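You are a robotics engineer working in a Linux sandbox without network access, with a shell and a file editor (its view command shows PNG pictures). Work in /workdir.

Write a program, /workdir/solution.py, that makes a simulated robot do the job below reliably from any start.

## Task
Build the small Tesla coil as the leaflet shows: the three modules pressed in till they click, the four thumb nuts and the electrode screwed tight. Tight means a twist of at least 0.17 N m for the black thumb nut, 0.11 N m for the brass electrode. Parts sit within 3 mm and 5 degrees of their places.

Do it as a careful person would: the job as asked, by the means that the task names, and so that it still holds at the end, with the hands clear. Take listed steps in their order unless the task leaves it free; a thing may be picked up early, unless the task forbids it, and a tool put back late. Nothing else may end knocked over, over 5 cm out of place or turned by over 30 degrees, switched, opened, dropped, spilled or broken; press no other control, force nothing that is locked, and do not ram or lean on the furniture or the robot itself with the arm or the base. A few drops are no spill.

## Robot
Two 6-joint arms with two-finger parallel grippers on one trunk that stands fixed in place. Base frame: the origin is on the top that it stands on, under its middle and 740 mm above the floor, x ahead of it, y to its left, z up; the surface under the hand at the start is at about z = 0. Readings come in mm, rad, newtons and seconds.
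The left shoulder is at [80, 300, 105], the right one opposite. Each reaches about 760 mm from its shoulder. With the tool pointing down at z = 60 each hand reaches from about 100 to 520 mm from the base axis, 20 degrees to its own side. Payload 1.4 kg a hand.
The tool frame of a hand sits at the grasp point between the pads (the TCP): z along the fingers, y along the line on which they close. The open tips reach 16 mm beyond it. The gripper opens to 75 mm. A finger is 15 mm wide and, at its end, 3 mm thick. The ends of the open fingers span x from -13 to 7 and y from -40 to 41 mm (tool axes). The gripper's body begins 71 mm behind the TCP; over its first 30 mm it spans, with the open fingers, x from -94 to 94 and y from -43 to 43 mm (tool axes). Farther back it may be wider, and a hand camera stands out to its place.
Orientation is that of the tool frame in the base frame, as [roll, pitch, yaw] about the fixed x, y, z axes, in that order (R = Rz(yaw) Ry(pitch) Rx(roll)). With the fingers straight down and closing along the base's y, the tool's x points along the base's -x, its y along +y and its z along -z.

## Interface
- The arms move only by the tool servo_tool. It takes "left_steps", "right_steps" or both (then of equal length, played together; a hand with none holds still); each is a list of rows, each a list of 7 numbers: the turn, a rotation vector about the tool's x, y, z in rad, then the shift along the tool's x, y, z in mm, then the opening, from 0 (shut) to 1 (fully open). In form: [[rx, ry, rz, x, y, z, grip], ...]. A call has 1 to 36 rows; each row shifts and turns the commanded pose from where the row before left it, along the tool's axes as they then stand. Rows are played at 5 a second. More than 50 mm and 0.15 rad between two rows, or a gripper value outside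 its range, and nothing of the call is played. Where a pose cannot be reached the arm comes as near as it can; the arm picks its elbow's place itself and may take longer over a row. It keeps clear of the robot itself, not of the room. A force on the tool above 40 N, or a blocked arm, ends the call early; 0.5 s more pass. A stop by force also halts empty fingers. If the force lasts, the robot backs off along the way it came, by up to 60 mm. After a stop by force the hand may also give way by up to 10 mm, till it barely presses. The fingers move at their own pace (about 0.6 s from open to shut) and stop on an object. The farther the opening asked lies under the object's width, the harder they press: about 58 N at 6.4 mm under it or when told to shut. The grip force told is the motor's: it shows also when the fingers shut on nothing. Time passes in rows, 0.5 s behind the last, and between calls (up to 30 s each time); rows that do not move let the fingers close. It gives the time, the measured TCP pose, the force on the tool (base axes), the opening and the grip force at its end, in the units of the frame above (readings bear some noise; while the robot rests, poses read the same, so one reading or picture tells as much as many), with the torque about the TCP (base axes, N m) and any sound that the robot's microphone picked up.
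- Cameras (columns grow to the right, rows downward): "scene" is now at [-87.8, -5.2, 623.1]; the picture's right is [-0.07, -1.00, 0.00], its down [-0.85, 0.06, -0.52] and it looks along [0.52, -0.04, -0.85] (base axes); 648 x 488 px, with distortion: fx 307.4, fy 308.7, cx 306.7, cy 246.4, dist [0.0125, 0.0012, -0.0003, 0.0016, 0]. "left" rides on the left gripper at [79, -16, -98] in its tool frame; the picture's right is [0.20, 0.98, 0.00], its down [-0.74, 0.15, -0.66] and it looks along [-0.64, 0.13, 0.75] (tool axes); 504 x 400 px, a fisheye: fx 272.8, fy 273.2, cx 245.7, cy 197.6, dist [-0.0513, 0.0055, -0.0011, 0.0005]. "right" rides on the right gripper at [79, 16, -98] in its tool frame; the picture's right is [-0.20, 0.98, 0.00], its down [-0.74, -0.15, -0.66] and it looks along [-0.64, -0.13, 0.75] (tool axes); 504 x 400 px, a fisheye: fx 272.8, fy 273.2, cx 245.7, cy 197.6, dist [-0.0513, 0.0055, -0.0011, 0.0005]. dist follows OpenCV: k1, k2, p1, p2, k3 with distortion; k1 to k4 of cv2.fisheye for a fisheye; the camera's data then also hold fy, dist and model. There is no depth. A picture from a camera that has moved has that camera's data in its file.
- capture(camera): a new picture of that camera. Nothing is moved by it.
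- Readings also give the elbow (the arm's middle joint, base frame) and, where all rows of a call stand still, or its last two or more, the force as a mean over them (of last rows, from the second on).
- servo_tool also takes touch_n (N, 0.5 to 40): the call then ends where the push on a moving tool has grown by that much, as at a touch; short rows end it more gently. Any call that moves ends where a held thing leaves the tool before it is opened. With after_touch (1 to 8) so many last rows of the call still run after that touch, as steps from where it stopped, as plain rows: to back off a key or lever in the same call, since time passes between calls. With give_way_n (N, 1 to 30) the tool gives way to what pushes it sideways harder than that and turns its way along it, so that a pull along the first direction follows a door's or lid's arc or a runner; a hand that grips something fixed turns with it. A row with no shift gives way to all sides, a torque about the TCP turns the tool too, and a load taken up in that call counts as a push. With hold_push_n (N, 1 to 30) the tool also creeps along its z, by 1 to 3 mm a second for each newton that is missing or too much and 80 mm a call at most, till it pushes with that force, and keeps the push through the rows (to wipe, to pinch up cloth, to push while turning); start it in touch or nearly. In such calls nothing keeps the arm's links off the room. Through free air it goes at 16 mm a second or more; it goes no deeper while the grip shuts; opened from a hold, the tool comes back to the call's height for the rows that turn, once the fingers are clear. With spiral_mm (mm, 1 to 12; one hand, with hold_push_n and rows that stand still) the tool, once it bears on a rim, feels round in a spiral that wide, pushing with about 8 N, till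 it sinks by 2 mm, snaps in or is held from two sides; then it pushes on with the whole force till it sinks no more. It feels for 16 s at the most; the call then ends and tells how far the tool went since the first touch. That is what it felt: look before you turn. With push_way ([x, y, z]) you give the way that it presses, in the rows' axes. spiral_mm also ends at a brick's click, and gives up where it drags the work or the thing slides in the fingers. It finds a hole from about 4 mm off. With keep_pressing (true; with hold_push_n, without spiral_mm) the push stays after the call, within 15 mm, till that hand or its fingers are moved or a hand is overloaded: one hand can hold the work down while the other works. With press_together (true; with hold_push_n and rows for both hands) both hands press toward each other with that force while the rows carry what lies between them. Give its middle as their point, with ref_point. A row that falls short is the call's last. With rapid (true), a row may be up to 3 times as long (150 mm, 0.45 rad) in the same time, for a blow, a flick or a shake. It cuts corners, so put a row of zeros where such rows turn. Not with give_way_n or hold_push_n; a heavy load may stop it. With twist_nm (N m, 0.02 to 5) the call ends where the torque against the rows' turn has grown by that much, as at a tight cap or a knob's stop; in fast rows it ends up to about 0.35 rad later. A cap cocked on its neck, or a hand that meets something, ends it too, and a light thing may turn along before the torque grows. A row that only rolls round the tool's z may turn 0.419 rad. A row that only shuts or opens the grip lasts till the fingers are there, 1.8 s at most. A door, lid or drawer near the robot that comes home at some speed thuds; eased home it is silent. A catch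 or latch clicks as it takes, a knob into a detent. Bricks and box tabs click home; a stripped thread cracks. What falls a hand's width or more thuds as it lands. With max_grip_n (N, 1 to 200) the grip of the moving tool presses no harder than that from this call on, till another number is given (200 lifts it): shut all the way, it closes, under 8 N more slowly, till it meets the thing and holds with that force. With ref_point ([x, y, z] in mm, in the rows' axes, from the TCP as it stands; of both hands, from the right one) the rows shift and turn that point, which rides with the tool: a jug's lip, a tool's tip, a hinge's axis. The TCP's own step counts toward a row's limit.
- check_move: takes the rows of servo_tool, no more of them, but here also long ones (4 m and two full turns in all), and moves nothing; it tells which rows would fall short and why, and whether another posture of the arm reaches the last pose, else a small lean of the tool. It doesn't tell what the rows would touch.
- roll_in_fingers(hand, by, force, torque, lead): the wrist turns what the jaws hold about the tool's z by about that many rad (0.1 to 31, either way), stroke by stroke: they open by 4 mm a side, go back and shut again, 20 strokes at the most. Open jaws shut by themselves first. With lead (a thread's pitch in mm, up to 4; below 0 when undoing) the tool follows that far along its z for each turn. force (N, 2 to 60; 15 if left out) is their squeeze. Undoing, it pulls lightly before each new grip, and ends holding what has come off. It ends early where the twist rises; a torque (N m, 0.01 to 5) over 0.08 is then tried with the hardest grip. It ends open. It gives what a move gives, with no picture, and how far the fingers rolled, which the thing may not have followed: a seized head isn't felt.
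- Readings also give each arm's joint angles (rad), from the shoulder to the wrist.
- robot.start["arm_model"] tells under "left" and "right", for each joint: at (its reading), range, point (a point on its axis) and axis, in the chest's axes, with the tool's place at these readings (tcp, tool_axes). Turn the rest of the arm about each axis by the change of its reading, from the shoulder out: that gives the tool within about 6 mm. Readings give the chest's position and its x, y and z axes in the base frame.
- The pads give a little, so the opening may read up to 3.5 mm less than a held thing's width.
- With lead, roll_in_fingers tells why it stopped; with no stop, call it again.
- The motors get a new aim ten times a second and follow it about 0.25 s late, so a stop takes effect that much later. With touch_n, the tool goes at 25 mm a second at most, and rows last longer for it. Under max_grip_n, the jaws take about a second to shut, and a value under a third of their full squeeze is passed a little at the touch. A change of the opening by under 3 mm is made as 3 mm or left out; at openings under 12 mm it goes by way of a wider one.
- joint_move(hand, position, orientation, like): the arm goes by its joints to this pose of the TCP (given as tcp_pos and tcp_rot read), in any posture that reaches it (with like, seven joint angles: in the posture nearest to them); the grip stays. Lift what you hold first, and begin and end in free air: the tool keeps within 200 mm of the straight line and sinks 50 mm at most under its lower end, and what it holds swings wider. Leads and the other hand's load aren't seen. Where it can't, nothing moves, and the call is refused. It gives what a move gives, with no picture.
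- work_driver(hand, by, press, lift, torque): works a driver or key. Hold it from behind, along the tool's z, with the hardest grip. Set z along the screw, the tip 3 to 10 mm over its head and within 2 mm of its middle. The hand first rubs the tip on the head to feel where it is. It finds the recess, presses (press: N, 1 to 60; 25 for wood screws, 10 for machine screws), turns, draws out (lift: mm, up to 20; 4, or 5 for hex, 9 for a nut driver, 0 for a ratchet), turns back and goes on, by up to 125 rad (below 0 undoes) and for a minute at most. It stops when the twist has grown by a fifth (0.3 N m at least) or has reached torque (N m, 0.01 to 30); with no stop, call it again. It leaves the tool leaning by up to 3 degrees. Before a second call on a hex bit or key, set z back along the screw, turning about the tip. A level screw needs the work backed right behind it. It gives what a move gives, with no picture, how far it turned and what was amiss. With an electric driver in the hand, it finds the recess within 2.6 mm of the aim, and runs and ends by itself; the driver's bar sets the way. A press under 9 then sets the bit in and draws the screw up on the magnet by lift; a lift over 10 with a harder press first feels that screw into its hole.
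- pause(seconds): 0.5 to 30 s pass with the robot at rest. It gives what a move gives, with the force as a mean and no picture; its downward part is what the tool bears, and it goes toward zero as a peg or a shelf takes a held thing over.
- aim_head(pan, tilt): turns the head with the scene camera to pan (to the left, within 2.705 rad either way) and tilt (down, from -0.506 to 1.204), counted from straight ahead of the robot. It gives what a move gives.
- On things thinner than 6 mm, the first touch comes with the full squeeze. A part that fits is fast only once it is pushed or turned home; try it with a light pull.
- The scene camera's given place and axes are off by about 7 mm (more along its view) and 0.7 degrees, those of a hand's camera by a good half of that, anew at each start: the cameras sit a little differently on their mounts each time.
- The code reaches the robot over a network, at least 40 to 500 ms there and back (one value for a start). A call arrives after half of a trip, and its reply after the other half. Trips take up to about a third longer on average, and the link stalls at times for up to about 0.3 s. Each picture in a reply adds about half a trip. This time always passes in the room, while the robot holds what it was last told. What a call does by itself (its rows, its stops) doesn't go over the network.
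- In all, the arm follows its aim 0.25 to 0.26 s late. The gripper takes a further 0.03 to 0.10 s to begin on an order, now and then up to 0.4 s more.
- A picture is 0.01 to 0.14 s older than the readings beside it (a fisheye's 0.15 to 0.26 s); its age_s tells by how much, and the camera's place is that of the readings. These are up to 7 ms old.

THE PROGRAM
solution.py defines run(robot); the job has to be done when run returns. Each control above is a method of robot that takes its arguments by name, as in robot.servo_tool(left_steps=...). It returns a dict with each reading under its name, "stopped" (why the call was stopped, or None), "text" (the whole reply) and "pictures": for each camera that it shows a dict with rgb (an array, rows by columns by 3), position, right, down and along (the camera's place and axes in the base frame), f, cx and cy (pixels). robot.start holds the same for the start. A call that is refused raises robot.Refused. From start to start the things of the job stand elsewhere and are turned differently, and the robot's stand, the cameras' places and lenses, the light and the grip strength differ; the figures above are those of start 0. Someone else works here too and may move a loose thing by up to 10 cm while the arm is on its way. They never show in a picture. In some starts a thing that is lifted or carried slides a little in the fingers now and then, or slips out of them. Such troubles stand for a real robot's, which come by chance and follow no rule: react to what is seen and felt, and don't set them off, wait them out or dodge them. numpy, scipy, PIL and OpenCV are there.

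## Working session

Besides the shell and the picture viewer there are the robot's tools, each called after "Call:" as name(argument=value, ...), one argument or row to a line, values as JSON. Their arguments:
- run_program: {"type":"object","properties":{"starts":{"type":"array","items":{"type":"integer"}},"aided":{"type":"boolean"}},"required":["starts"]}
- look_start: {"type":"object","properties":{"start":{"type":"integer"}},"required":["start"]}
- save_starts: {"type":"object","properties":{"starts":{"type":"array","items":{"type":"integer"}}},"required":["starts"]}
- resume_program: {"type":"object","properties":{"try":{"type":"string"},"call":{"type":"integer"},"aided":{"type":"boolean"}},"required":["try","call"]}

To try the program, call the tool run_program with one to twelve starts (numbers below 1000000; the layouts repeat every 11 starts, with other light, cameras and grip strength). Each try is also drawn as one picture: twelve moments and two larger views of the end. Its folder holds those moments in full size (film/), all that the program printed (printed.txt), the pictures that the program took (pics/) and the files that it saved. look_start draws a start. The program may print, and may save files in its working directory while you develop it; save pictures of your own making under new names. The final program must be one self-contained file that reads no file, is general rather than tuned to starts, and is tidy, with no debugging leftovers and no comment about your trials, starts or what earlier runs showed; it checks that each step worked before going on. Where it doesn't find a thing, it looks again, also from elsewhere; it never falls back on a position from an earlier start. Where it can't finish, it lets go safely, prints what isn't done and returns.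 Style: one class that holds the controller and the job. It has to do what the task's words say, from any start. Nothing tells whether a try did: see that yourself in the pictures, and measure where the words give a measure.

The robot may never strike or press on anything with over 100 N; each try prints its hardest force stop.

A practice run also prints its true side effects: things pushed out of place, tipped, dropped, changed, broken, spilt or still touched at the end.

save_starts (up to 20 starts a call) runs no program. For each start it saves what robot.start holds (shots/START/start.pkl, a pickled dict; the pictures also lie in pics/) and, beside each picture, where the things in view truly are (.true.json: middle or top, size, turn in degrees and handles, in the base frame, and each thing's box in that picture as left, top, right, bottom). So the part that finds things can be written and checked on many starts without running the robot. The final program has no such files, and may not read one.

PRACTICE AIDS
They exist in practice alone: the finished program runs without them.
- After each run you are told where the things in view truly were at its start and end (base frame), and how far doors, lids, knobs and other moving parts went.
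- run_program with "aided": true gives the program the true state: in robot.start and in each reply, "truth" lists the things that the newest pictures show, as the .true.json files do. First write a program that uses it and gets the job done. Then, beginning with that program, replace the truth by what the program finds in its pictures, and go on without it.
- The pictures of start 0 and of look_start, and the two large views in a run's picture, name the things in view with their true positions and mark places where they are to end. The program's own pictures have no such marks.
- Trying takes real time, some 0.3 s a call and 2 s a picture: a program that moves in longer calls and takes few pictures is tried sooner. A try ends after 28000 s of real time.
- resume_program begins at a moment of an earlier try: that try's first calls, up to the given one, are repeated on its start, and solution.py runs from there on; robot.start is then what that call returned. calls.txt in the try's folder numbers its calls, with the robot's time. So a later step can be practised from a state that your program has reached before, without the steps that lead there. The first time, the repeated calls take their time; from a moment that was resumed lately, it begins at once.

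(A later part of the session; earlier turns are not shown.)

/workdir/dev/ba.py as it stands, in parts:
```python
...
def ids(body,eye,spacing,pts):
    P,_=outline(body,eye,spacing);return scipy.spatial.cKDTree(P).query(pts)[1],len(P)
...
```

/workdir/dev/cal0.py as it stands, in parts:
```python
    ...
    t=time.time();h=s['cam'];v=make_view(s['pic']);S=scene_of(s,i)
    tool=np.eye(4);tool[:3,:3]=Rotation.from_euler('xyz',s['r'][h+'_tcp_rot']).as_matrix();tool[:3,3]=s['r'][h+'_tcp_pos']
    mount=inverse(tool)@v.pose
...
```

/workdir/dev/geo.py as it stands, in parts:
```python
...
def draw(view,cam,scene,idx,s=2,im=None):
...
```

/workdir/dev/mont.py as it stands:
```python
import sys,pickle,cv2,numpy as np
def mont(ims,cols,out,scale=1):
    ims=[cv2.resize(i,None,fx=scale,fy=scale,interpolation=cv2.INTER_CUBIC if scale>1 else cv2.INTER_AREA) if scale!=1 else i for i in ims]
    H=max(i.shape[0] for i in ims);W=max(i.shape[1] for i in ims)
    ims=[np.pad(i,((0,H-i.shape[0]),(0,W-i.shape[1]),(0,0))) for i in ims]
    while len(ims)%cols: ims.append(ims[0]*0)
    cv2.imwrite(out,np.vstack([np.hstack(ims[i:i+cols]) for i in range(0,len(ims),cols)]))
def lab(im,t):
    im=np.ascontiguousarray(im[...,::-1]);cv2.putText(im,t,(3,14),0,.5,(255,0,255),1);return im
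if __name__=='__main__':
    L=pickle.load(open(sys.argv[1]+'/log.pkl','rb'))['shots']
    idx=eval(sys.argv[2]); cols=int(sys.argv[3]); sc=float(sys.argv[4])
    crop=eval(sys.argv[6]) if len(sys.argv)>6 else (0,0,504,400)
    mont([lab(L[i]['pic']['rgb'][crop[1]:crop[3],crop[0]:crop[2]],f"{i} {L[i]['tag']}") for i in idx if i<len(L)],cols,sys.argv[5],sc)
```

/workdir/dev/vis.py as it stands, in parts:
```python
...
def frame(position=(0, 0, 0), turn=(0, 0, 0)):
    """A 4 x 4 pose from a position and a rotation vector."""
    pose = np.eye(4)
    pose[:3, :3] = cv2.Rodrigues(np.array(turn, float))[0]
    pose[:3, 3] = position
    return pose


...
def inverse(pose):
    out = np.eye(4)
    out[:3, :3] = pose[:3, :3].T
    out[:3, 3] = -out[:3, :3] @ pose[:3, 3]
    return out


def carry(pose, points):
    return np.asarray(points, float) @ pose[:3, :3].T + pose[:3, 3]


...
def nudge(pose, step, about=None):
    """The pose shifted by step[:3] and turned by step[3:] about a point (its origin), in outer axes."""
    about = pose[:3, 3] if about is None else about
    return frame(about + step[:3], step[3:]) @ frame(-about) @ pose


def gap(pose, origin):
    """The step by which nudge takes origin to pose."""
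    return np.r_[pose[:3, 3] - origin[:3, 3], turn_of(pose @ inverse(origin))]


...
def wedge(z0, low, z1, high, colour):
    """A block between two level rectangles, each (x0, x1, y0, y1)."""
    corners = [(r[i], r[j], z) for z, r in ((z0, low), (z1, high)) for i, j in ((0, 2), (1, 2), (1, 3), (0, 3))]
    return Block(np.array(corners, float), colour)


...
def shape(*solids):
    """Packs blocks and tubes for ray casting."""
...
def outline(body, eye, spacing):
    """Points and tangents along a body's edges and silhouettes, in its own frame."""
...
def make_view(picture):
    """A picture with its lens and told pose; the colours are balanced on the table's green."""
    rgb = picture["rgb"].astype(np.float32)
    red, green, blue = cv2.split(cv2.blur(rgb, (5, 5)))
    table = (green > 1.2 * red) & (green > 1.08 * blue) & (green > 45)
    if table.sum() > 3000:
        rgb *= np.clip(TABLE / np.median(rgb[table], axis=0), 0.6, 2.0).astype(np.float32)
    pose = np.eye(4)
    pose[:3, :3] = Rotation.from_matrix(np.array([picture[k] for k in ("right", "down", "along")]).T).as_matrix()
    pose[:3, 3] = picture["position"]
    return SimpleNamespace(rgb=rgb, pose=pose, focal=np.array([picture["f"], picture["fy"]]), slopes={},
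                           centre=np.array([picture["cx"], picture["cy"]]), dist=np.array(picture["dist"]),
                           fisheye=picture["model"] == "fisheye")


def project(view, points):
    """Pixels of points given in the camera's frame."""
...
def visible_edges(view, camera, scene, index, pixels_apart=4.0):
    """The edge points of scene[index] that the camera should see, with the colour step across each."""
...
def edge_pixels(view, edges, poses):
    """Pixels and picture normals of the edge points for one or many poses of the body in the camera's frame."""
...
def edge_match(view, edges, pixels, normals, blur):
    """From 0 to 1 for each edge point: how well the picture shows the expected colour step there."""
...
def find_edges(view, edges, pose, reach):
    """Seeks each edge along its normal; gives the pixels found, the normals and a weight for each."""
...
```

Call:
run_program(
  starts=[0,1,2,3,4,5,6,7,8,9,10,11],
  aided=true,
)

```text
start 0: the program ran to its end; ended at 25 s after 21 calls; force stops 0; side effects: none; picture: runs/004_start0/film.png
truly, at the start (base frame, mm): coil base middle [231.0, 28.0, 41.0], turned -75.0 degrees; white insulator middle [261.0, 266.0, 34.0], turned -89.0 degrees; white insulator middle [311.0, 266.0, 34.0], turned -89.0 degrees; white insulator middle [361.0, 267.0, 34.0], turned -89.0 degrees; white insulator middle [411.0, 267.0, 34.0], turned -89.0 degrees; brown deck plate middle [246.0, -190.0, 16.0], turned -87.0 degrees; red primary coil middle [283.0, -387.0, 17.0], turned -95.0 degrees; slim secondary coil middle [378.0, -109.0, 72.0], turned -95.0 degrees; brass collar middle [198.0, -369.0, 6.0], turned -61.0 degrees; small toroid middle [401.0, -234.0, 14.0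], turned -86.0 degrees; finned bridge module middle [134.0, 184.0, 17.0], turned -102.0 degrees; yellow tank capacitor middle [258.0, 181.0, 17.0], turned -120.0 degrees; blue driver module middle [400.0, 182.0, 13.0], turned -101.0 degrees; black thumb nut middle [410.0, 369.0, 7.0], turned -144.0 degrees; black thumb nut middle [190.0, 240.0, 7.0], turned 148.0 degrees; black thumb nut middle [289.0, 337.0, 7.0], turned -163.0 degrees
truly, at the end (base frame, mm): coil base middle [231.0, 28.0, 41.0], turned -75.0 degrees; white insulator middle [261.0, 266.0, 34.0], turned -89.0 degrees; white insulator middle [311.0, 266.0, 34.0], turned -89.0 degrees; white insulator middle [361.0, 267.0, 34.0], turned -89.0 degrees; white insulator middle [411.0, 267.0, 34.0], turned -89.0 degrees; brown deck plate middle [246.0, -190.0, 16.0], turned -87.0 degrees; red primary coil middle [283.0, -387.0, 17.0], turned -95.0 degrees; slim secondary coil middle [378.0, -109.0, 72.0], turned -95.0 degrees; brass collar middle [198.0, -369.0, 6.0], turned -61.0 degrees; small toroid middle [401.0, -234.0, 14.0], turned -86.0 degrees; finned bridge module middle [134.0, 184.0, 17.0], turned -102.0 degrees; yellow tank capacitor middle [258.0, 181.0, 17.0], turned -120.0 degrees; blue driver module middle [400.0, 182.0, 13.0], turned -101.0 degrees; black thumb nut middle [410.0, 369.0, 7.0], turned -144.0 degrees; black thumb nut middle [190.0, 240.0, 7.0], turned 148.0 degrees; black thumb nut middle [289.0, 337.0, 7.0], turned -163.0 degrees

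start 1: the program ran to its end; ended at 21 s after 21 calls; force stops 0; side effects: none; picture: runs/004_start1/film.png
truly, at the start (base frame, mm): coil base middle [253.0, -181.0, 41.0], turned -91.0 degrees; white insulator middle [257.0, 40.0, 34.0], turned -85.0 degrees; white insulator middle [307.0, 44.0, 34.0], turned -85.0 degrees; white insulator middle [357.0, 49.0, 34.0], turned -85.0 degrees; white insulator middle [407.0, 54.0, 34.0], turned -85.0 degrees; brown deck plate middle [260.0, -390.0, 16.0], turned -90.0 degrees; red primary coil middle [304.0, -563.0, 17.0], turned -62.0 degrees; slim secondary coil middle [420.0, -213.0, 72.0], turned -111.0 degrees; brass collar middle [139.0, -490.0, 6.0], turned -106.0 degrees; small toroid middle [465.0, -326.0, 14.0], turned -53.0 degrees; finned bridge module middle [101.0, -78.0, 17.0], turned -71.0 degrees; yellow tank capacitor middle [260.0, -41.0, 17.0], turned -108.0 degrees; blue driver module middle [312.0, -24.0, 13.0], turned -78.0 degrees; black thumb nut middle [376.0, 184.0, 7.0], turned 172.0 degrees; black thumb nut middle [374.0, 111.0, 7.0], turned -162.0 degrees; black thumb nut middle [331.0, 161.0, 7.0], turned -175.0 degrees
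truly, at the end (base frame, mm): coil base middle [253.0, -181.0, 41.0], turned -91.0 degrees; white insulator middle [257.0, 40.0, 34.0], turned -85.0 degrees; white insulator middle [307.0, 44.0, 34.0], turned -85.0 degrees; white insulator middle [357.0, 49.0, 34.0], turned -85.0 degrees; white insulator middle [407.0, 54.0, 34.0], turned -85.0 degrees; brown deck plate middle [260.0, -390.0, 16.0], turned -90.0 degrees; red primary coil middle [304.0, -563.0, 17.0], turned -62.0 degrees; slim secondary coil middle [420.0, -213.0, 72.0], turned -111.0 degrees; brass collar middle [139.0, -490.0, 6.0], turned -106.0 degrees; small toroid middle [465.0, -326.0, 14.0], turned -53.0 degrees; finned bridge module middle [101.0, -78.0, 17.0], turned -71.0 degrees; yellow tank capacitor middle [260.0, -41.0, 17.0], turned -108.0 degrees; blue driver module middle [312.0, -24.0, 13.0], turned -78.0 degrees; black thumb nut middle [376.0, 184.0, 7.0], turned 172.0 degrees; black thumb nut middle [374.0, 111.0, 7.0], turned -162.0 degrees; black thumb nut middle [331.0, 161.0, 7.0], turned -175.0 degrees

start 2: the program ran to its end; ended at 18 s after 21 calls; force stops 0; side effects: none; picture: runs/004_start2/film.png
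truly, at the start (base frame, mm): coil base middle [299.0, -69.0, 41.0], turned -103.0 degrees; white insulator middle [215.0, 145.0, 34.0], turned -84.0 degrees; white insulator middle [264.0, 150.0, 34.0], turned -84.0 degrees; white insulator middle [314.0, 155.0, 34.0], turned -84.0 degrees; white insulator middle [364.0, 160.0, 34.0], turned -84.0 degrees; brown deck plate middle [221.0, -293.0, 16.0], turned -85.0 degrees; red primary coil middle [297.0, -443.0, 17.0], turned -106.0 degrees; slim secondary coil middle [464.0, -183.0, 72.0], turned -60.0 degrees; small toroid middle [417.0, -325.0, 14.0], turned -68.0 degrees; finned bridge module middle [136.0, 82.0, 17.0], turned -104.0 degrees; yellow tank capacitor middle [216.0, 80.0, 17.0], turned -69.0 degrees; blue driver module middle [346.0, 85.0, 13.0], turned -94.0 degrees; black thumb nut middle [392.0, 279.0, 7.0], turned 172.0 degrees; black thumb nut middle [371.0, 214.0, 7.0], turned 168.0 degrees; black thumb nut middle [153.0, 200.0, 7.0], turned 150.0 degrees; black thumb nut middle [277.0, 219.0, 7.0], turned -177.0 degrees
truly, at the end (base frame, mm): coil base middle [299.0, -69.0, 41.0], turned -103.0 degrees; white insulator middle [215.0, 145.0, 34.0], turned -84.0 degrees; white insulator middle [264.0, 150.0, 34.0], turned -84.0 degrees; white insulator middle [314.0, 155.0, 34.0], turned -84.0 degrees; white insulator middle [364.0, 160.0, 34.0], turned -84.0 degrees; brown deck plate middle [221.0, -293.0, 16.0], turned -85.0 degrees; red primary coil middle [297.0, -443.0, 17.0], turned -106.0 degrees; slim secondary coil middle [464.0, -183.0, 72.0], turned -60.0 degrees; brass collar middle [158.0, -424.0, 6.0], turned -98.0 degrees; small toroid middle [417.0, -325.0, 14.0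], turned -68.0 degrees; finned bridge module middle [136.0, 82.0, 17.0], turned -104.0 degrees; yellow tank capacitor middle [216.0, 80.0, 17.0], turned -69.0 degrees; blue driver module middle [346.0, 85.0, 13.0], turned -94.0 degrees; black thumb nut middle [392.0, 279.0, 7.0], turned 172.0 degrees; black thumb nut middle [371.0, 214.0, 7.0], turned 168.0 degrees; black thumb nut middle [153.0, 200.0, 7.0], turned 150.0 degrees

start 3: the program ran to its end; ended at 22 s after 21 calls; force stops 0; side effects: none; picture: runs/004_start3/film.png
truly, at the start (base frame, mm): coil base middle [309.0, -176.0, 41.0], turned -86.0 degrees; white insulator middle [129.0, 58.0, 34.0], turned -95.0 degrees; white insulator middle [179.0, 54.0, 34.0], turned -95.0 degrees; white insulator middle [229.0, 49.0, 34.0], turned -95.0 degrees; white insulator middle [279.0, 45.0, 34.0], turned -95.0 degrees; brown deck plate middle [226.0, -389.0, 16.0], turned -81.0 degrees; red primary coil middle [272.0, -572.0, 17.0], turned -92.0 degrees; slim secondary coil middle [393.0, -325.0, 72.0], turned -97.0 degrees; brass collar middle [131.0, -540.0, 6.0], turned -105.0 degrees; small toroid middle [509.0, -378.0, 14.0], turned -98.0 degrees; finned bridge module middle [119.0, -97.0, 17.0], turned -67.0 degrees; yellow tank capacitor middle [187.0, -16.0, 17.0], turned -90.0 degrees; blue driver module middle [294.0, -36.0, 13.0], turned -56.0 degrees; black thumb nut middle [374.0, 160.0, 7.0], turned 147.0 degrees; black thumb nut middle [337.0, 52.0, 7.0], turned -173.0 degrees; black thumb nut middle [313.0, 137.0, 7.0], turned 148.0 degrees
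truly, at the end (base frame, mm): coil base middle [309.0, -176.0, 41.0], turned -86.0 degrees; white insulator middle [129.0, 58.0, 34.0], turned -95.0 degrees; white insulator middle [179.0, 54.0, 34.0], turned -95.0 degrees; white insulator middle [229.0, 49.0, 34.0], turned -95.0 degrees; white insulator middle [279.0, 45.0, 34.0], turned -95.0 degrees; brown deck plate middle [226.0, -389.0, 16.0], turned -81.0 degrees; red primary coil middle [272.0, -572.0, 17.0], turned -92.0 degrees; slim secondary coil middle [393.0, -325.0, 72.0], turned -97.0 degrees; brass collar middle [131.0, -540.0, 6.0], turned -105.0 degrees; small toroid middle [509.0, -378.0, 14.0], turned -98.0 degrees; finned bridge module middle [119.0, -97.0, 17.0], turned -67.0 degrees; yellow tank capacitor middle [187.0, -16.0, 17.0], turned -90.0 degrees; blue driver module middle [294.0, -36.0, 13.0], turned -56.0 degrees; black thumb nut middle [374.0, 160.0, 7.0], turned 147.0 degrees; black thumb nut middle [337.0, 52.0, 7.0], turned -173.0 degrees; black thumb nut middle [313.0, 137.0, 7.0], turned 148.0 degrees

start 4: the program ran to its end; ended at 22 s after 21 calls; force stops 0; side effects: none; picture: runs/004_start4/film.png
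truly, at the start (base frame, mm): coil base middle [278.0, -162.0, 41.0], turned -83.0 degrees; white insulator middle [179.0, 67.0, 34.0], turned -85.0 degrees; white insulator middle [229.0, 71.0, 34.0], turned -85.0 degrees; white insulator middle [279.0, 75.0, 34.0], turned -85.0 degrees; white insulator middle [329.0, 80.0, 34.0], turned -85.0 degrees; brown deck plate middle [222.0, -375.0, 16.0], turned -84.0 degrees; red primary coil middle [289.0, -544.0, 17.0], turned -122.0 degrees; slim secondary coil middle [408.0, -209.0, 72.0], turned -97.0 degrees; brass collar middle [213.0, -517.0, 6.0], turned -88.0 degrees; small toroid middle [474.0, -383.0, 14.0], turned -114.0 degrees; finned bridge module middle [139.0, -45.0, 17.0], turned -67.0 degrees; yellow tank capacitor middle [262.0, 6.0, 17.0], turned -85.0 degrees; blue driver module middle [401.0, -129.0, 13.0], turned -54.0 degrees; black thumb nut middle [402.0, 77.0, 7.0], turned -151.0 degrees; black thumb nut middle [251.0, 176.0, 7.0], turned -178.0 degrees; black thumb nut middle [358.0, 158.0, 7.0], turned 165.0 degrees
truly, at the end (base frame, mm): coil base middle [278.0, -162.0, 41.0], turned -83.0 degrees; white insulator middle [179.0, 67.0, 34.0], turned -85.0 degrees; white insulator middle [229.0, 71.0, 34.0], turned -85.0 degrees; white insulator middle [279.0, 75.0, 34.0], turned -85.0 degrees; white insulator middle [329.0, 80.0, 34.0], turned -85.0 degrees; brown deck plate middle [222.0, -375.0, 16.0], turned -84.0 degrees; red primary coil middle [289.0, -544.0, 17.0], turned -122.0 degrees; slim secondary coil middle [408.0, -209.0, 72.0], turned -97.0 degrees; brass collar middle [213.0, -517.0, 6.0], turned -88.0 degrees; small toroid middle [474.0, -383.0, 14.0], turned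 -114.0 degrees; finned bridge module middle [139.0, -45.0, 17.0], turned -67.0 degrees; yellow tank capacitor middle [262.0, 6.0, 17.0], turned -85.0 degrees; blue driver module middle [401.0, -129.0, 13.0], turned -54.0 degrees; black thumb nut middle [402.0, 77.0, 7.0], turned -151.0 degrees; black thumb nut middle [251.0, 176.0, 7.0], turned -178.0 degrees; black thumb nut middle [358.0, 158.0, 7.0], turned 165.0 degrees

start 5: the program ran to its end; ended at 19 s after 21 calls; force stops 0; side effects: none; picture: runs/004_start5/film.png
truly, at the start (base frame, mm): coil base middle [268.0, -83.0, 41.0], turned -82.0 degrees; white insulator middle [163.0, 182.0, 34.0], turned -98.0 degrees; white insulator middle [213.0, 175.0, 34.0], turned -98.0 degrees; white insulator middle [262.0, 168.0, 34.0], turned -98.0 degrees; white insulator middle [312.0, 161.0, 34.0], turned -98.0 degrees; brown deck plate middle [217.0, -300.0, 16.0], turned -87.0 degrees; red primary coil middle [408.0, -359.0, 17.0], turned -118.0 degrees; slim secondary coil middle [413.0, -164.0, 72.0], turned -114.0 degrees; brass collar middle [336.0, -370.0, 6.0], turned -95.0 degrees; small toroid middle [511.0, -228.0, 14.0], turned -88.0 degrees; finned bridge module middle [127.0, 47.0, 17.0], turned -114.0 degrees; yellow tank capacitor middle [296.0, 73.0, 17.0], turned -79.0 degrees; blue driver module middle [243.0, 87.0, 13.0], turned -84.0 degrees; black thumb nut middle [373.0, 260.0, 7.0], turned -155.0 degrees; black thumb nut middle [224.0, 285.0, 7.0], turned -170.0 degrees; black thumb nut middle [301.0, 258.0, 7.0], turned 149.0 degrees
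truly, at the end (base frame, mm): coil base middle [268.0, -83.0, 41.0], turned -82.0 degrees; white insulator middle [163.0, 182.0, 34.0], turned -98.0 degrees; white insulator middle [213.0, 175.0, 34.0], turned -98.0 degrees; white insulator middle [262.0, 168.0, 34.0], turned -98.0 degrees; white insulator middle [312.0, 161.0, 34.0], turned -98.0 degrees; brown deck plate middle [217.0, -300.0, 16.0], turned -87.0 degrees; red primary coil middle [408.0, -359.0, 17.0], turned -118.0 degrees; slim secondary coil middle [413.0, -164.0, 72.0], turned -114.0 degrees; brass collar middle [336.0, -370.0, 6.0], turned -95.0 degrees; small toroid middle [511.0, -228.0, 14.0], turned -88.0 degrees; finned bridge module middle [127.0, 47.0, 17.0], turned -114.0 degrees; yellow tank capacitor middle [296.0, 73.0, 17.0], turned -79.0 degrees; blue driver module middle [243.0, 87.0, 13.0], turned -84.0 degrees; black thumb nut middle [373.0, 260.0, 7.0], turned -155.0 degrees; black thumb nut middle [224.0, 285.0, 7.0], turned -170.0 degrees; black thumb nut middle [301.0, 258.0, 7.0], turned 149.0 degrees

start 6: the program ran to its end; ended at 20 s after 21 calls; force stops 0; side effects: none; picture: runs/004_start6/film.png
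truly, at the start (base frame, mm): coil base middle [272.0, -192.0, 41.0], turned -91.0 degrees; white insulator middle [228.0, 75.0, 34.0], turned -100.0 degrees; white insulator middle [277.0, 67.0, 34.0], turned -100.0 degrees; white insulator middle [326.0, 58.0, 34.0], turned -100.0 degrees; white insulator middle [375.0, 49.0, 34.0], turned -100.0 degrees; brown deck plate middle [231.0, -398.0, 16.0], turned -96.0 degrees; red primary coil middle [383.0, -525.0, 17.0], turned -123.0 degrees; slim secondary coil middle [386.0, -198.0, 72.0], turned -83.0 degrees; brass collar middle [185.0, -544.0, 6.0], turned -96.0 degrees; small toroid middle [501.0, -382.0, 14.0], turned -109.0 degrees; finned bridge module middle [223.0, -57.0, 17.0], turned -109.0 degrees; yellow tank capacitor middle [288.0, -41.0, 17.0], turned -87.0 degrees; blue driver module middle [329.0, -12.0, 13.0], turned -99.0 degrees; black thumb nut middle [262.0, 196.0, 7.0], turned -176.0 degrees; black thumb nut middle [328.0, 132.0, 7.0], turned 170.0 degrees; black thumb nut middle [131.0, 84.0, 7.0], turned -159.0 degrees
truly, at the end (base frame, mm): coil base middle [272.0, -192.0, 41.0], turned -91.0 degrees; white insulator middle [228.0, 75.0, 34.0], turned -100.0 degrees; white insulator middle [277.0, 67.0, 34.0], turned -100.0 degrees; white insulator middle [326.0, 58.0, 34.0], turned -100.0 degrees; white insulator middle [375.0, 49.0, 34.0], turned -100.0 degrees; brown deck plate middle [231.0, -398.0, 16.0], turned -96.0 degrees; red primary coil middle [383.0, -525.0, 17.0], turned -123.0 degrees; slim secondary coil middle [386.0, -198.0, 72.0], turned -83.0 degrees; brass collar middle [185.0, -544.0, 6.0], turned -96.0 degrees; small toroid middle [501.0, -382.0, 14.0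], turned -109.0 degrees; finned bridge module middle [223.0, -57.0, 17.0], turned -109.0 degrees; yellow tank capacitor middle [288.0, -41.0, 17.0], turned -87.0 degrees; blue driver module middle [329.0, -12.0, 13.0], turned -99.0 degrees; black thumb nut middle [262.0, 196.0, 7.0], turned -176.0 degrees; black thumb nut middle [328.0, 132.0, 7.0], turned 170.0 degrees; black thumb nut middle [131.0, 84.0, 7.0], turned -159.0 degrees

start 7: the program ran to its end; ended at 24 s after 21 calls; force stops 0; side effects: none; picture: runs/004_start7/film.png
truly, at the start (base frame, mm): coil base middle [267.0, 125.0, 41.0], turned -100.0 degrees; white insulator middle [232.0, 368.0, 34.0], turned -91.0 degrees; white insulator middle [282.0, 367.0, 34.0], turned -91.0 degrees; white insulator middle [332.0, 366.0, 34.0], turned -91.0 degrees; brown deck plate middle [201.0, -96.0, 16.0], turned -83.0 degrees; red primary coil middle [395.0, -256.0, 17.0], turned -91.0 degrees; slim secondary coil middle [461.0, 73.0, 72.0], turned -93.0 degrees; brass collar middle [290.0, -224.0, 6.0], turned -111.0 degrees; small toroid middle [431.0, -71.0, 14.0], turned -119.0 degrees; finned bridge module middle [145.0, 245.0, 17.0], turned -93.0 degrees; yellow tank capacitor middle [222.0, 304.0, 17.0], turned -108.0 degrees; blue driver module middle [405.0, 142.0, 13.0], turned -93.0 degrees; black thumb nut middle [401.0, 417.0, 7.0], turned 150.0 degrees; black thumb nut middle [340.0, 439.0, 7.0], turned 159.0 degrees; black thumb nut middle [258.0, 438.0, 7.0], turned -151.0 degrees; brass electrode middle [353.0, -185.0, 22.0], turned 157.0 degrees
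truly, at the end (base frame, mm): coil base middle [267.0, 125.0, 41.0], turned -100.0 degrees; white insulator middle [182.0, 370.0, 34.0], turned -91.0 degrees; white insulator middle [232.0, 368.0, 34.0], turned -91.0 degrees; white insulator middle [282.0, 367.0, 34.0], turned -91.0 degrees; white insulator middle [332.0, 366.0, 34.0], turned -91.0 degrees; brown deck plate middle [201.0, -96.0, 16.0], turned -83.0 degrees; red primary coil middle [395.0, -256.0, 17.0], turned -91.0 degrees; slim secondary coil middle [461.0, 73.0, 72.0], turned -93.0 degrees; brass collar middle [290.0, -224.0, 6.0], turned -111.0 degrees; small toroid middle [431.0, -71.0, 14.0], turned -119.0 degrees; finned bridge module middle [145.0, 245.0, 17.0], turned -93.0 degrees; yellow tank capacitor middle [222.0, 304.0, 17.0], turned -108.0 degrees; blue driver module middle [405.0, 142.0, 13.0], turned -93.0 degrees; black thumb nut middle [401.0, 417.0, 7.0], turned 150.0 degrees; black thumb nut middle [340.0, 439.0, 7.0], turned 159.0 degrees; black thumb nut middle [258.0, 438.0, 7.0], turned -151.0 degrees

start 8: the program ran to its end; ended at 24 s after 21 calls; force stops 0; side effects: none; picture: runs/004_start8/film.png
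truly, at the start (base frame, mm): coil base middle [242.0, -162.0, 41.0], turned -96.0 degrees; white insulator middle [253.0, 74.0, 34.0], turned -99.0 degrees; white insulator middle [302.0, 66.0, 34.0], turned -99.0 degrees; white insulator middle [352.0, 59.0, 34.0], turned -99.0 degrees; white insulator middle [401.0, 51.0, 34.0], turned -99.0 degrees; brown deck plate middle [202.0, -373.0, 16.0], turned -86.0 degrees; red primary coil middle [334.0, -463.0, 17.0], turned -103.0 degrees; slim secondary coil middle [400.0, -222.0, 72.0], turned -104.0 degrees; brass collar middle [125.0, -499.0, 6.0], turned -123.0 degrees; small toroid middle [482.0, -421.0, 14.0], turned -60.0 degrees; finned bridge module middle [127.0, -101.0, 17.0], turned -90.0 degrees; yellow tank capacitor middle [165.0, -17.0, 17.0], turned -87.0 degrees; blue driver module middle [273.0, -18.0, 13.0], turned -81.0 degrees; black thumb nut middle [291.0, 191.0, 7.0], turned -161.0 degrees; black thumb nut middle [321.0, 137.0, 7.0], turned 170.0 degrees; black thumb nut middle [174.0, 50.0, 7.0], turned 164.0 degrees
truly, at the end (base frame, mm): coil base middle [242.0, -162.0, 41.0], turned -96.0 degrees; white insulator middle [253.0, 74.0, 34.0], turned -99.0 degrees; white insulator middle [302.0, 66.0, 34.0], turned -99.0 degrees; white insulator middle [352.0, 59.0, 34.0], turned -99.0 degrees; white insulator middle [401.0, 51.0, 34.0], turned -99.0 degrees; brown deck plate middle [202.0, -373.0, 16.0], turned -86.0 degrees; red primary coil middle [334.0, -463.0, 17.0], turned -103.0 degrees; slim secondary coil middle [400.0, -222.0, 72.0], turned -104.0 degrees; brass collar middle [125.0, -499.0, 6.0], turned -123.0 degrees; small toroid middle [482.0, -421.0, 14.0],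 turned -60.0 degrees; finned bridge module middle [127.0, -101.0, 17.0], turned -90.0 degrees; yellow tank capacitor middle [165.0, -17.0, 17.0], turned -87.0 degrees; blue driver module middle [273.0, -18.0, 13.0], turned -81.0 degrees; black thumb nut middle [291.0, 191.0, 7.0], turned -161.0 degrees; black thumb nut middle [321.0, 137.0, 7.0], turned 170.0 degrees; black thumb nut middle [174.0, 50.0, 7.0], turned 164.0 degrees

start 9: the program ran to its end; ended at 20 s after 21 calls; force stops 0; side effects: none; picture: runs/004_start9/film.png
truly, at the start (base frame, mm): coil base middle [231.0, 26.0, 41.0], turned -77.0 degrees; white insulator middle [209.0, 260.0, 34.0], turned -90.0 degrees; white insulator middle [259.0, 260.0, 34.0], turned -90.0 degrees; white insulator middle [309.0, 261.0, 34.0], turned -90.0 degrees; white insulator middle [359.0, 261.0, 34.0], turned -90.0 degrees; brown deck plate middle [244.0, -196.0, 16.0], turned -91.0 degrees; red primary coil middle [306.0, -369.0, 17.0], turned -101.0 degrees; slim secondary coil middle [407.0, -92.0, 72.0], turned -92.0 degrees; brass collar middle [129.0, -248.0, 6.0], turned -110.0 degrees; small toroid middle [463.0, -248.0, 14.0], turned -91.0 degrees; finned bridge module middle [211.0, 176.0, 17.0], turned -82.0 degrees; yellow tank capacitor middle [410.0, 122.0, 17.0], turned -79.0 degrees; blue driver module middle [307.0, 187.0, 13.0], turned -116.0 degrees; black thumb nut middle [299.0, 394.0, 7.0], turned 168.0 degrees; black thumb nut middle [315.0, 333.0, 7.0], turned 177.0 degrees; black thumb nut middle [256.0, 325.0, 7.0], turned -157.0 degrees
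truly, at the end (base frame, mm): coil base middle [231.0, 26.0, 41.0], turned -77.0 degrees; white insulator middle [209.0, 260.0, 34.0], turned -90.0 degrees; white insulator middle [259.0, 260.0, 34.0], turned -90.0 degrees; white insulator middle [309.0, 261.0, 34.0], turned -90.0 degrees; white insulator middle [359.0, 261.0, 34.0], turned -90.0 degrees; brown deck plate middle [244.0, -196.0, 16.0], turned -91.0 degrees; red primary coil middle [306.0, -369.0, 17.0], turned -101.0 degrees; slim secondary coil middle [407.0, -92.0, 72.0], turned -92.0 degrees; brass collar middle [129.0, -248.0, 6.0], turned -110.0 degrees; small toroid middle [463.0, -248.0, 14.0], turned -91.0 degrees; finned bridge module middle [211.0, 176.0, 17.0], turned -82.0 degrees; yellow tank capacitor middle [410.0, 122.0, 17.0], turned -79.0 degrees; blue driver module middle [307.0, 187.0, 13.0], turned -116.0 degrees; black thumb nut middle [299.0, 394.0, 7.0], turned 168.0 degrees; black thumb nut middle [315.0, 333.0, 7.0], turned 177.0 degrees; black thumb nut middle [256.0, 325.0, 7.0], turned -157.0 degrees

start 10: the program ran to its end; ended at 24 s after 21 calls; force stops 0; side effects: none; picture: runs/004_start10/film.png
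truly, at the start (base frame, mm): coil base middle [287.0, -67.0, 41.0], turned -85.0 degrees; white insulator middle [203.0, 173.0, 34.0], turned -96.0 degrees; white insulator middle [252.0, 168.0, 34.0], turned -96.0 degrees; white insulator middle [302.0, 163.0, 34.0], turned -96.0 degrees; white insulator middle [352.0, 157.0, 34.0], turned -96.0 degrees; brown deck plate middle [257.0, -296.0, 16.0], turned -92.0 degrees; red primary coil middle [322.0, -474.0, 17.0], turned -104.0 degrees; slim secondary coil middle [383.0, -232.0, 72.0], turned -96.0 degrees; small toroid middle [509.0, -309.0, 14.0], turned -81.0 degrees; finned bridge module middle [158.0, -17.0, 17.0], turned -65.0 degrees; yellow tank capacitor middle [248.0, 82.0, 17.0], turned -92.0 degrees; blue driver module middle [387.0, 93.0, 13.0], turned -58.0 degrees; black thumb nut middle [393.0, 249.0, 7.0], turned -157.0 degrees; black thumb nut middle [238.0, 286.0, 7.0], turned -170.0 degrees; black thumb nut middle [154.0, 230.0, 7.0], turned 148.0 degrees; black thumb nut middle [102.0, 158.0, 7.0], turned 156.0 degrees
truly, at the end (base frame, mm): coil base middle [287.0, -67.0, 41.0], turned -85.0 degrees; white insulator middle [203.0, 173.0, 34.0], turned -96.0 degrees; white insulator middle [252.0, 168.0, 34.0], turned -96.0 degrees; white insulator middle [302.0, 163.0, 34.0], turned -96.0 degrees; white insulator middle [352.0, 157.0, 34.0], turned -96.0 degrees; brown deck plate middle [257.0, -296.0, 16.0], turned -92.0 degrees; red primary coil middle [322.0, -474.0, 17.0], turned -104.0 degrees; slim secondary coil middle [383.0, -232.0, 72.0], turned -96.0 degrees; brass collar middle [160.0, -423.0, 6.0], turned -70.0 degrees; small toroid middle [509.0, -309.0, 14.0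], turned -81.0 degrees; finned bridge module middle [158.0, -17.0, 17.0], turned -65.0 degrees; yellow tank capacitor middle [248.0, 82.0, 17.0], turned -92.0 degrees; blue driver module middle [387.0, 93.0, 13.0], turned -58.0 degrees; black thumb nut middle [393.0, 249.0, 7.0], turned -157.0 degrees; black thumb nut middle [238.0, 286.0, 7.0], turned -170.0 degrees; black thumb nut middle [154.0, 230.0, 7.0], turned 148.0 degrees

start 11: the program ran to its end; ended at 19 s after 21 calls; force stops 0; side effects: none; picture: runs/004_start11/film.png
truly, at the start (base frame, mm): coil base middle [231.0, 28.0, 41.0], turned -75.0 degrees; white insulator middle [261.0, 266.0, 34.0], turned -89.0 degrees; white insulator middle [311.0, 266.0, 34.0], turned -89.0 degrees; white insulator middle [361.0, 267.0, 34.0], turned -89.0 degrees; white insulator middle [411.0, 267.0, 34.0], turned -89.0 degrees; brown deck plate middle [246.0, -190.0, 16.0], turned -87.0 degrees; red primary coil middle [283.0, -387.0, 17.0], turned -95.0 degrees; slim secondary coil middle [378.0, -109.0, 72.0], turned -95.0 degrees; brass collar middle [198.0, -369.0, 6.0], turned -61.0 degrees; small toroid middle [401.0, -234.0, 14.0], turned -86.0 degrees; finned bridge module middle [134.0, 184.0, 17.0], turned -102.0 degrees; yellow tank capacitor middle [258.0, 181.0, 17.0], turned -120.0 degrees; blue driver module middle [400.0, 182.0, 13.0], turned -101.0 degrees; black thumb nut middle [410.0, 369.0, 7.0], turned -144.0 degrees; black thumb nut middle [190.0, 240.0, 7.0], turned 148.0 degrees; black thumb nut middle [289.0, 337.0, 7.0], turned -163.0 degrees
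truly, at the end (base frame, mm): coil base middle [231.0, 28.0, 41.0], turned -75.0 degrees; white insulator middle [261.0, 266.0, 34.0], turned -89.0 degrees; white insulator middle [311.0, 266.0, 34.0], turned -89.0 degrees; white insulator middle [361.0, 267.0, 34.0], turned -89.0 degrees; white insulator middle [411.0, 267.0, 34.0], turned -89.0 degrees; brown deck plate middle [246.0, -190.0, 16.0], turned -87.0 degrees; red primary coil middle [283.0, -387.0, 17.0], turned -95.0 degrees; slim secondary coil middle [378.0, -109.0, 72.0], turned -95.0 degrees; brass collar middle [198.0, -369.0, 6.0], turned -61.0 degrees; small toroid middle [401.0, -234.0, 14.0], turned -86.0 degrees; finned bridge module middle [134.0, 184.0, 17.0], turned -102.0 degrees; yellow tank capacitor middle [258.0, 181.0, 17.0], turned -120.0 degrees; blue driver module middle [400.0, 182.0, 13.0], turned -101.0 degrees; black thumb nut middle [410.0, 369.0, 7.0], turned -144.0 degrees; black thumb nut middle [190.0, 240.0, 7.0], turned 148.0 degrees; black thumb nut middle [289.0, 337.0, 7.0], turned -163.0 degrees
```

```bash
cd /workdir
ls -l --time-style=full-iso runs/004_start*/log.pkl | awk '{print $7}' | cut -c1-8 | tr '\n' ' '; cat runs/004_start*/printed.txt | cut -c1-200 | head; python3 - <<'EOF'
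import sys; sys.path.insert(0,'/workdir/dev')
from mont import *
ims=[]
for s in (1,7):
    L=pickle.load(open(f'/workdir/runs/004_start{s}/log.pkl','rb'))['shots']
    ims+=[lab(L[i]['pic']['rgb'][20:440],L[i]['tag']) for i in (1,2,3)]
mont(ims,3,'/workdir/v/a.png',.9)
L=pickle.load(open(f'/workdir/runs/004_start3/log.pkl','rb'))['shots']
mont([lab(L[i]['pic']['rgb'][120:,50:450],L[i]['tag']) for i in (4,6,8,10)],2,'/workdir/v/b.png',1.8)
for s in range(11):
    L=pickle.load(open(f'/workdir/runs/004_start{s}/log.pkl','rb'))['shots']
    T={t['name']:t for q in L for t in q['r']['truth']}
    print(s,[(T[n]['centre'][:2],T[n]['yaw']) if n in T else None for n in ('coil leaflet','brass electrode')])
EOF
```

```text
22:37:18 22:37:15 22:36:56 22:36:28 22:36:26 22:36:30 22:36:54 22:37:10 22:37:13 22:36:52 22:36:54 22:36:26 0 [None, None]
1 [None, None]
2 [None, None]
3 [None, None]
4 [None, None]
5 [None, None]
6 [None, None]
7 [None, None]
8 [None, None]
9 [None, None]
10 [None, None]
```

View /workdir/v/a.png

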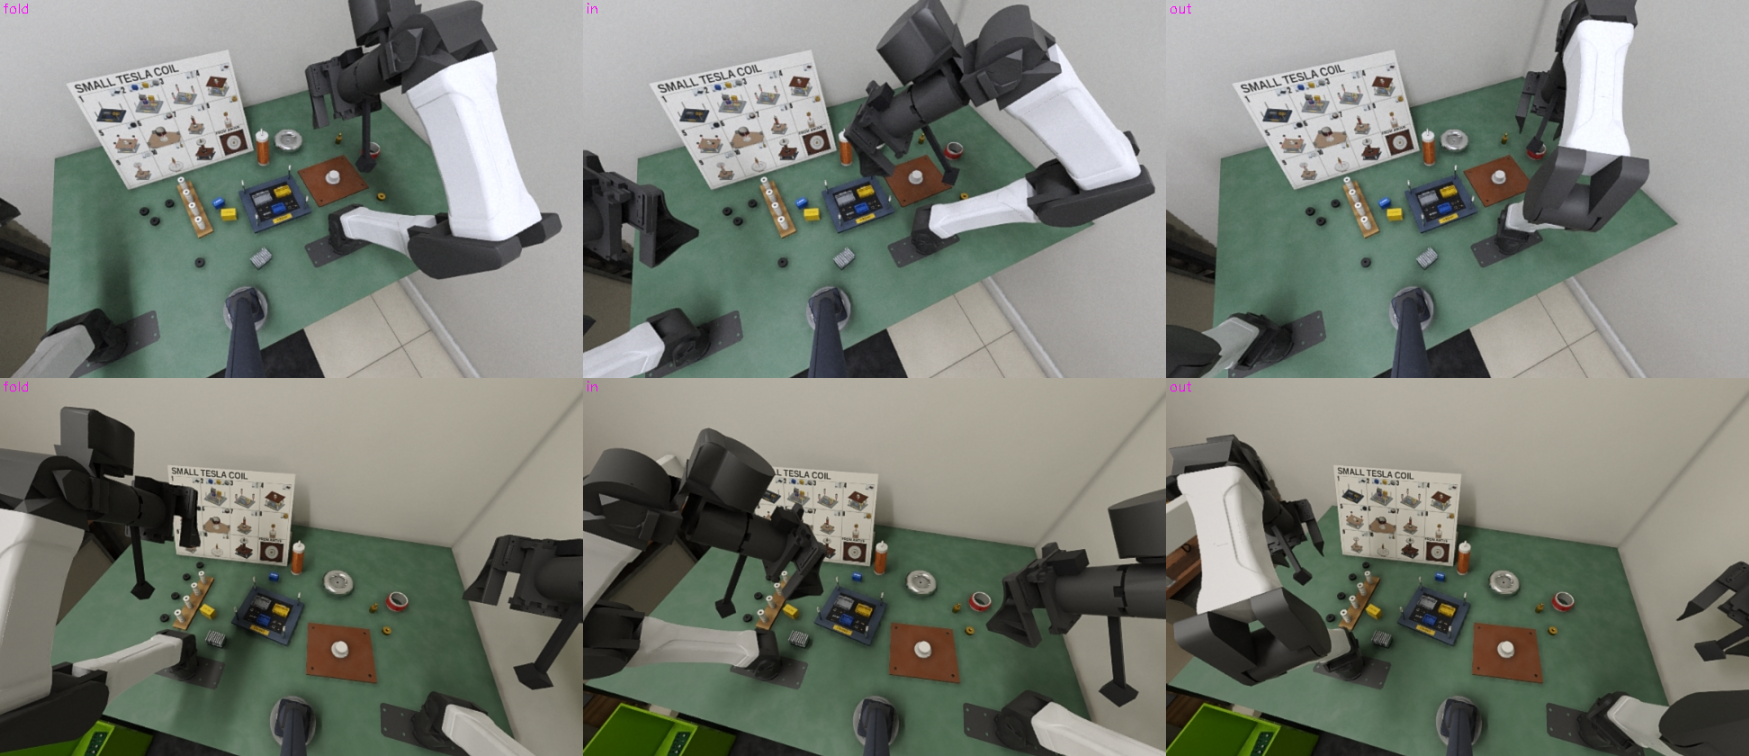

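View /workdir/v/b.png

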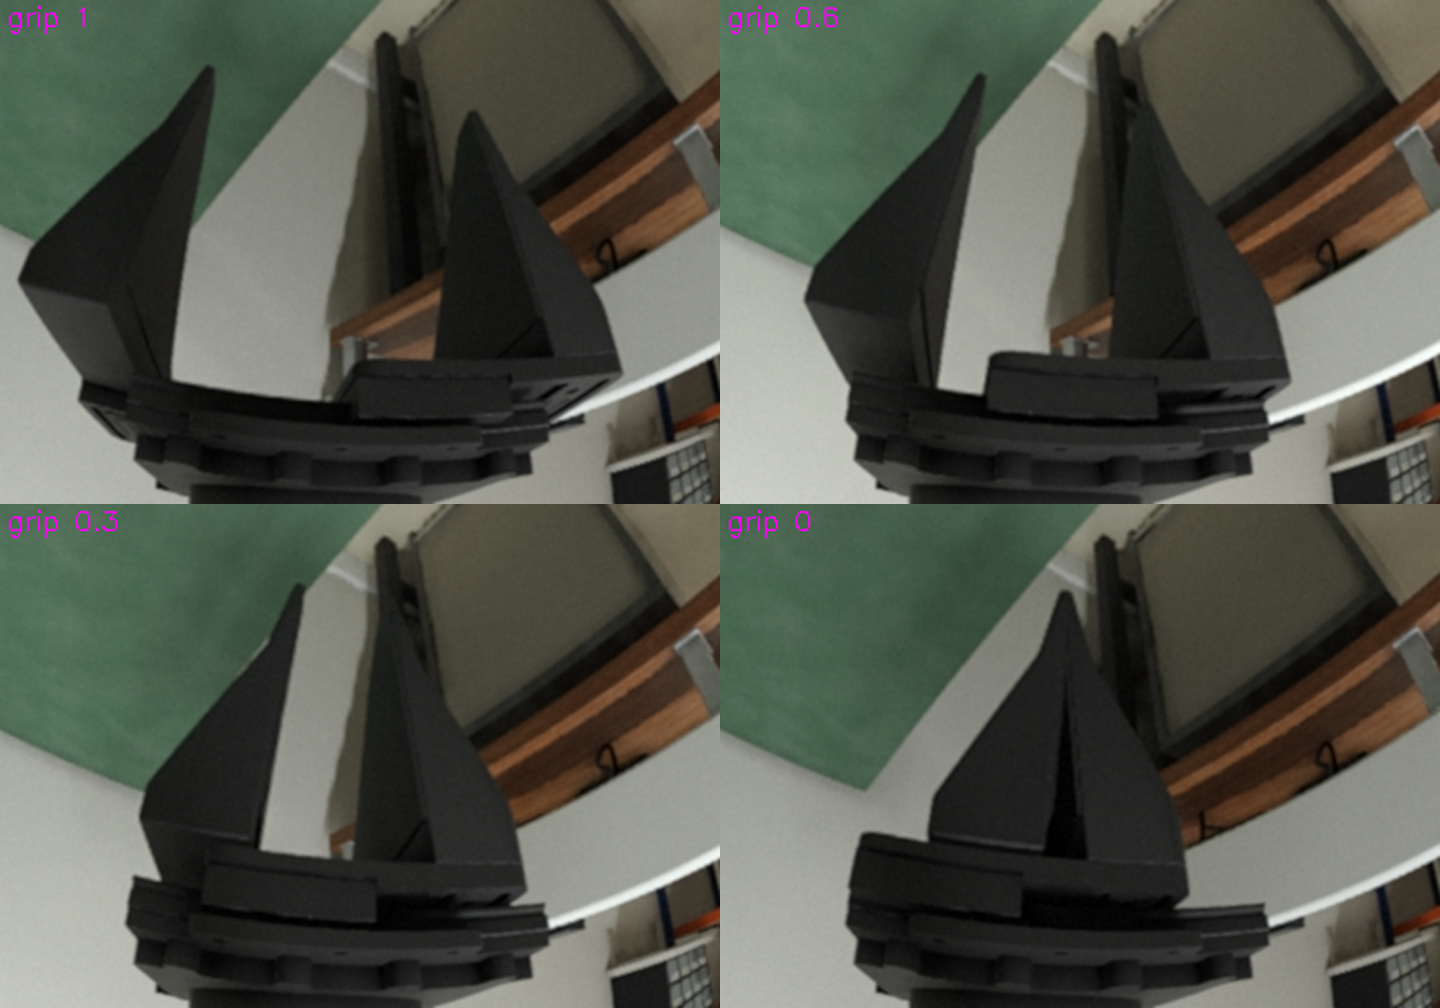

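```bash
cd /workdir; cat > dev/fing.py <<'EOF'
import sys; sys.path.insert(0,'/workdir/dev')
from geo import *
from ba import ids
from mont import mont
import pickle
F=dict(a0=-10,a1=3,ai=0,ao=3,zk=-3,b0=-22,b1=5,bi=.8,bo=6,c0=-45,c1=8,ci=2.5,co=24)
def fm(F,w):
    f=SimpleNamespace(**F);c=(42,42,42);o=[]
    for s in(-1,1):
        R=lambda x0,x1,i,u:(x0,x1,*sorted((s*(w/2+i),s*(w/2+u))))
        A,B,C=R(f.a0,f.a1,f.ai,f.ao),R(f.b0,f.b1,f.bi,f.bo),R(f.c0,f.c1,f.ci,f.co)
        o+=[wedge(f.zk,B,16,A,c),wedge(-45,C,f.zk,B,c)]
    return shape(*o)
def toolof(r,h):
    t=np.eye(4);t[:3,:3]=Rotation.from_euler('xyz',r[h+'_tcp_rot']).as_matrix();t[:3,3]=r[h+'_tcp_pos'];return t
DN=frame(turn=(0,np.pi,0))
groups=[]
for s in range(12):
    L=pickle.load(open(f'runs/004_start{s}/log.pkl','rb'))['shots']
    for h in('left','right'):
        V=[(make_view(q['pic']),q['r'][h+'_width'],toolof(q['r'],h)) for q in L if q['cam']==h]
        m=inverse(V[0][2])@V[0][0].pose
        groups.append(dict(s=s,h=h,V=V,m0=m,m=m))
def edges(v,m,body):
    e=visible_edges(v,DN@m,[(body,DN)],0,2.5);k=(e.points[:,2]>-38)&(e.step.std(1)>3)
    return SimpleNamespace(**{a:b[k] for a,b in vars(e).items()})
rng=np.random.default_rng(0)
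def coarse(g):
    for blur,sg in((3,3),(2,.8)):
        ms=[nudge(g['m'],np.r_[d,0,0,0]) for d in rng.normal(size=(500,3))*sg];I=np.array([inverse(m) for m in ms]);S=0
        for v,w,_ in g['V'][:3]:
            e=edges(v,g['m'],fm(F,w));S=S+edge_match(v,e,*edge_pixels(v,e,I),blur).sum(1)
        g['m']=ms[S.argmax()]
free=list(F);F0=dict(F);n=len(groups)
for it,reach in enumerate((6,5,4,3,2.5,2,2,1.5,1.5,1.5,1.5)):
    if it in(0,3):
        for g in groups: coarse(g)
    H=np.zeros((6*n+len(free),)*2);b=np.zeros(len(H));tot=ws=0
    for gi,g in enumerate(groups):
        m=g['m'];cols=list(range(6*gi,6*gi+6))+list(range(6*n,len(H)))
        for v,w,_ in g['V']:
            body=fm(F,w);e=edges(v,m,body);U,N,W=find_edges(v,e,inverse(m),reach)
            eye=m[:3,3];spc=2.5*np.linalg.norm(body.middle-eye)/v.focal[0];I,k=ids(body,eye,spc,e.points)
            res=lambda c=m,P=e.points:((project(v,carry(inverse(c),P))-U)*N).sum(1)
            r=res();J=[(res(c=nudge(m,d*1e-5))-r)/1e-5 for d in np.eye(6)]
            for f in free:
                P,_=outline(fm({**F,f:F[f]+1e-4},w),eye,spc);J.append((res(P=P[I])-r)/1e-4 if len(P)==k else 0*r)
            J=np.array(J).T;wt=W/(1+(r/(0.35*reach))**2)**2/1.5**2
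            H[np.ix_(cols,cols)]+=J.T@(J*wt[:,None]);b[cols]+=J.T@(wt*r);tot+=(wt*r*r).sum();ws+=wt.sum()
        p=1/np.array([2.5]*3+[.005]*3)**2;s=slice(6*gi,6*gi+6);H[s,s]+=np.diag(p);b[s]+=p*gap(m,g['m0'])
    for i,f in enumerate(free): H[6*n+i,6*n+i]+=.05;b[6*n+i]+=.05*(F[f]-F0[f])
    C=np.linalg.inv(H);x=-C@b
    for gi,g in enumerate(groups): g['m']=nudge(g['m'],x[6*gi:6*gi+6])
    for i,f in enumerate(free):F[f]+=x[6*n+i]
print(np.sqrt(tot/ws),ws,' '.join(f'{f}={F[f]:.2f}({s:.2f})' for f,s in zip(free,np.sqrt(np.diag(C))[6*n:])))
np.set_printoptions(precision=2,suppress=True,linewidth=160)
for h in('left','right'):
    D=np.array([gap(g['m'],g['m0'])*[1,1,1,57.3,57.3,57.3] for g in groups if g['h']==h]);print(h,D[0],'mean',D.mean(0),'sd',D.std(0))
    D=np.array([g['m'][:3,3] for g in groups if g['h']==h]);print(' true pos',D.mean(0),D.std(0));D=np.array([g['m0'][:3,3] for g in groups if g['h']==h]);print(' told pos',D.mean(0),D.std(0))
ims=[]
for g in(groups[0],groups[7]):
    for v,w,_ in g['V'][0:3:2]: ims.append(draw(v,DN@g['m'],[(fm(F,w),DN)],[0],3)[380:880,230:1230])
mont(ims,2,'v/a.png',.8);print([w for v,w,_ in groups[0]['V']])
EOF
python3 dev/fing.py
```

```text
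0.20650053981056335 3715.3770369782587 a0=-6.09(0.58) a1=5.49(0.52) ai=0.00(0.05) ao=3.26(0.08) zk=-2.83(0.30) b0=-22.88(0.56) b1=5.16(0.52) bi=0.36(0.03) bo=4.66(0.13) c0=-60.77(0.65) c1=5.53(0.54) ci=3.04(0.06) co=21.58(0.20)
left [-3.09  0.81  0.37 -0.33 -0.09  0.02] mean [-0.4   0.16  1.66 -0.08 -0.02 -0.07] sd [2.59 1.93 3.09 0.21 0.08 0.17]
 true pos [ 78.36 -16.3  -96.7 ] [2.65 1.85 3.16]
 told pos [ 78.77 -16.46 -98.36] [0.55 0.33 0.18]
right [-2.34  3.74  5.   -0.38  0.11 -0.02] mean [ 0.73  1.73 -1.45 -0.06 -0.01 -0.05] sd [3.71 3.32 3.81 0.18 0.08 0.15]
 true pos [ 79.44  18.05 -98.32] [3.1  3.29 3.71]
 told pos [ 78.71  16.33 -96.87] [0.74 0.24 0.66]
[74.9, 44.9, 23.0, 0.0]
```

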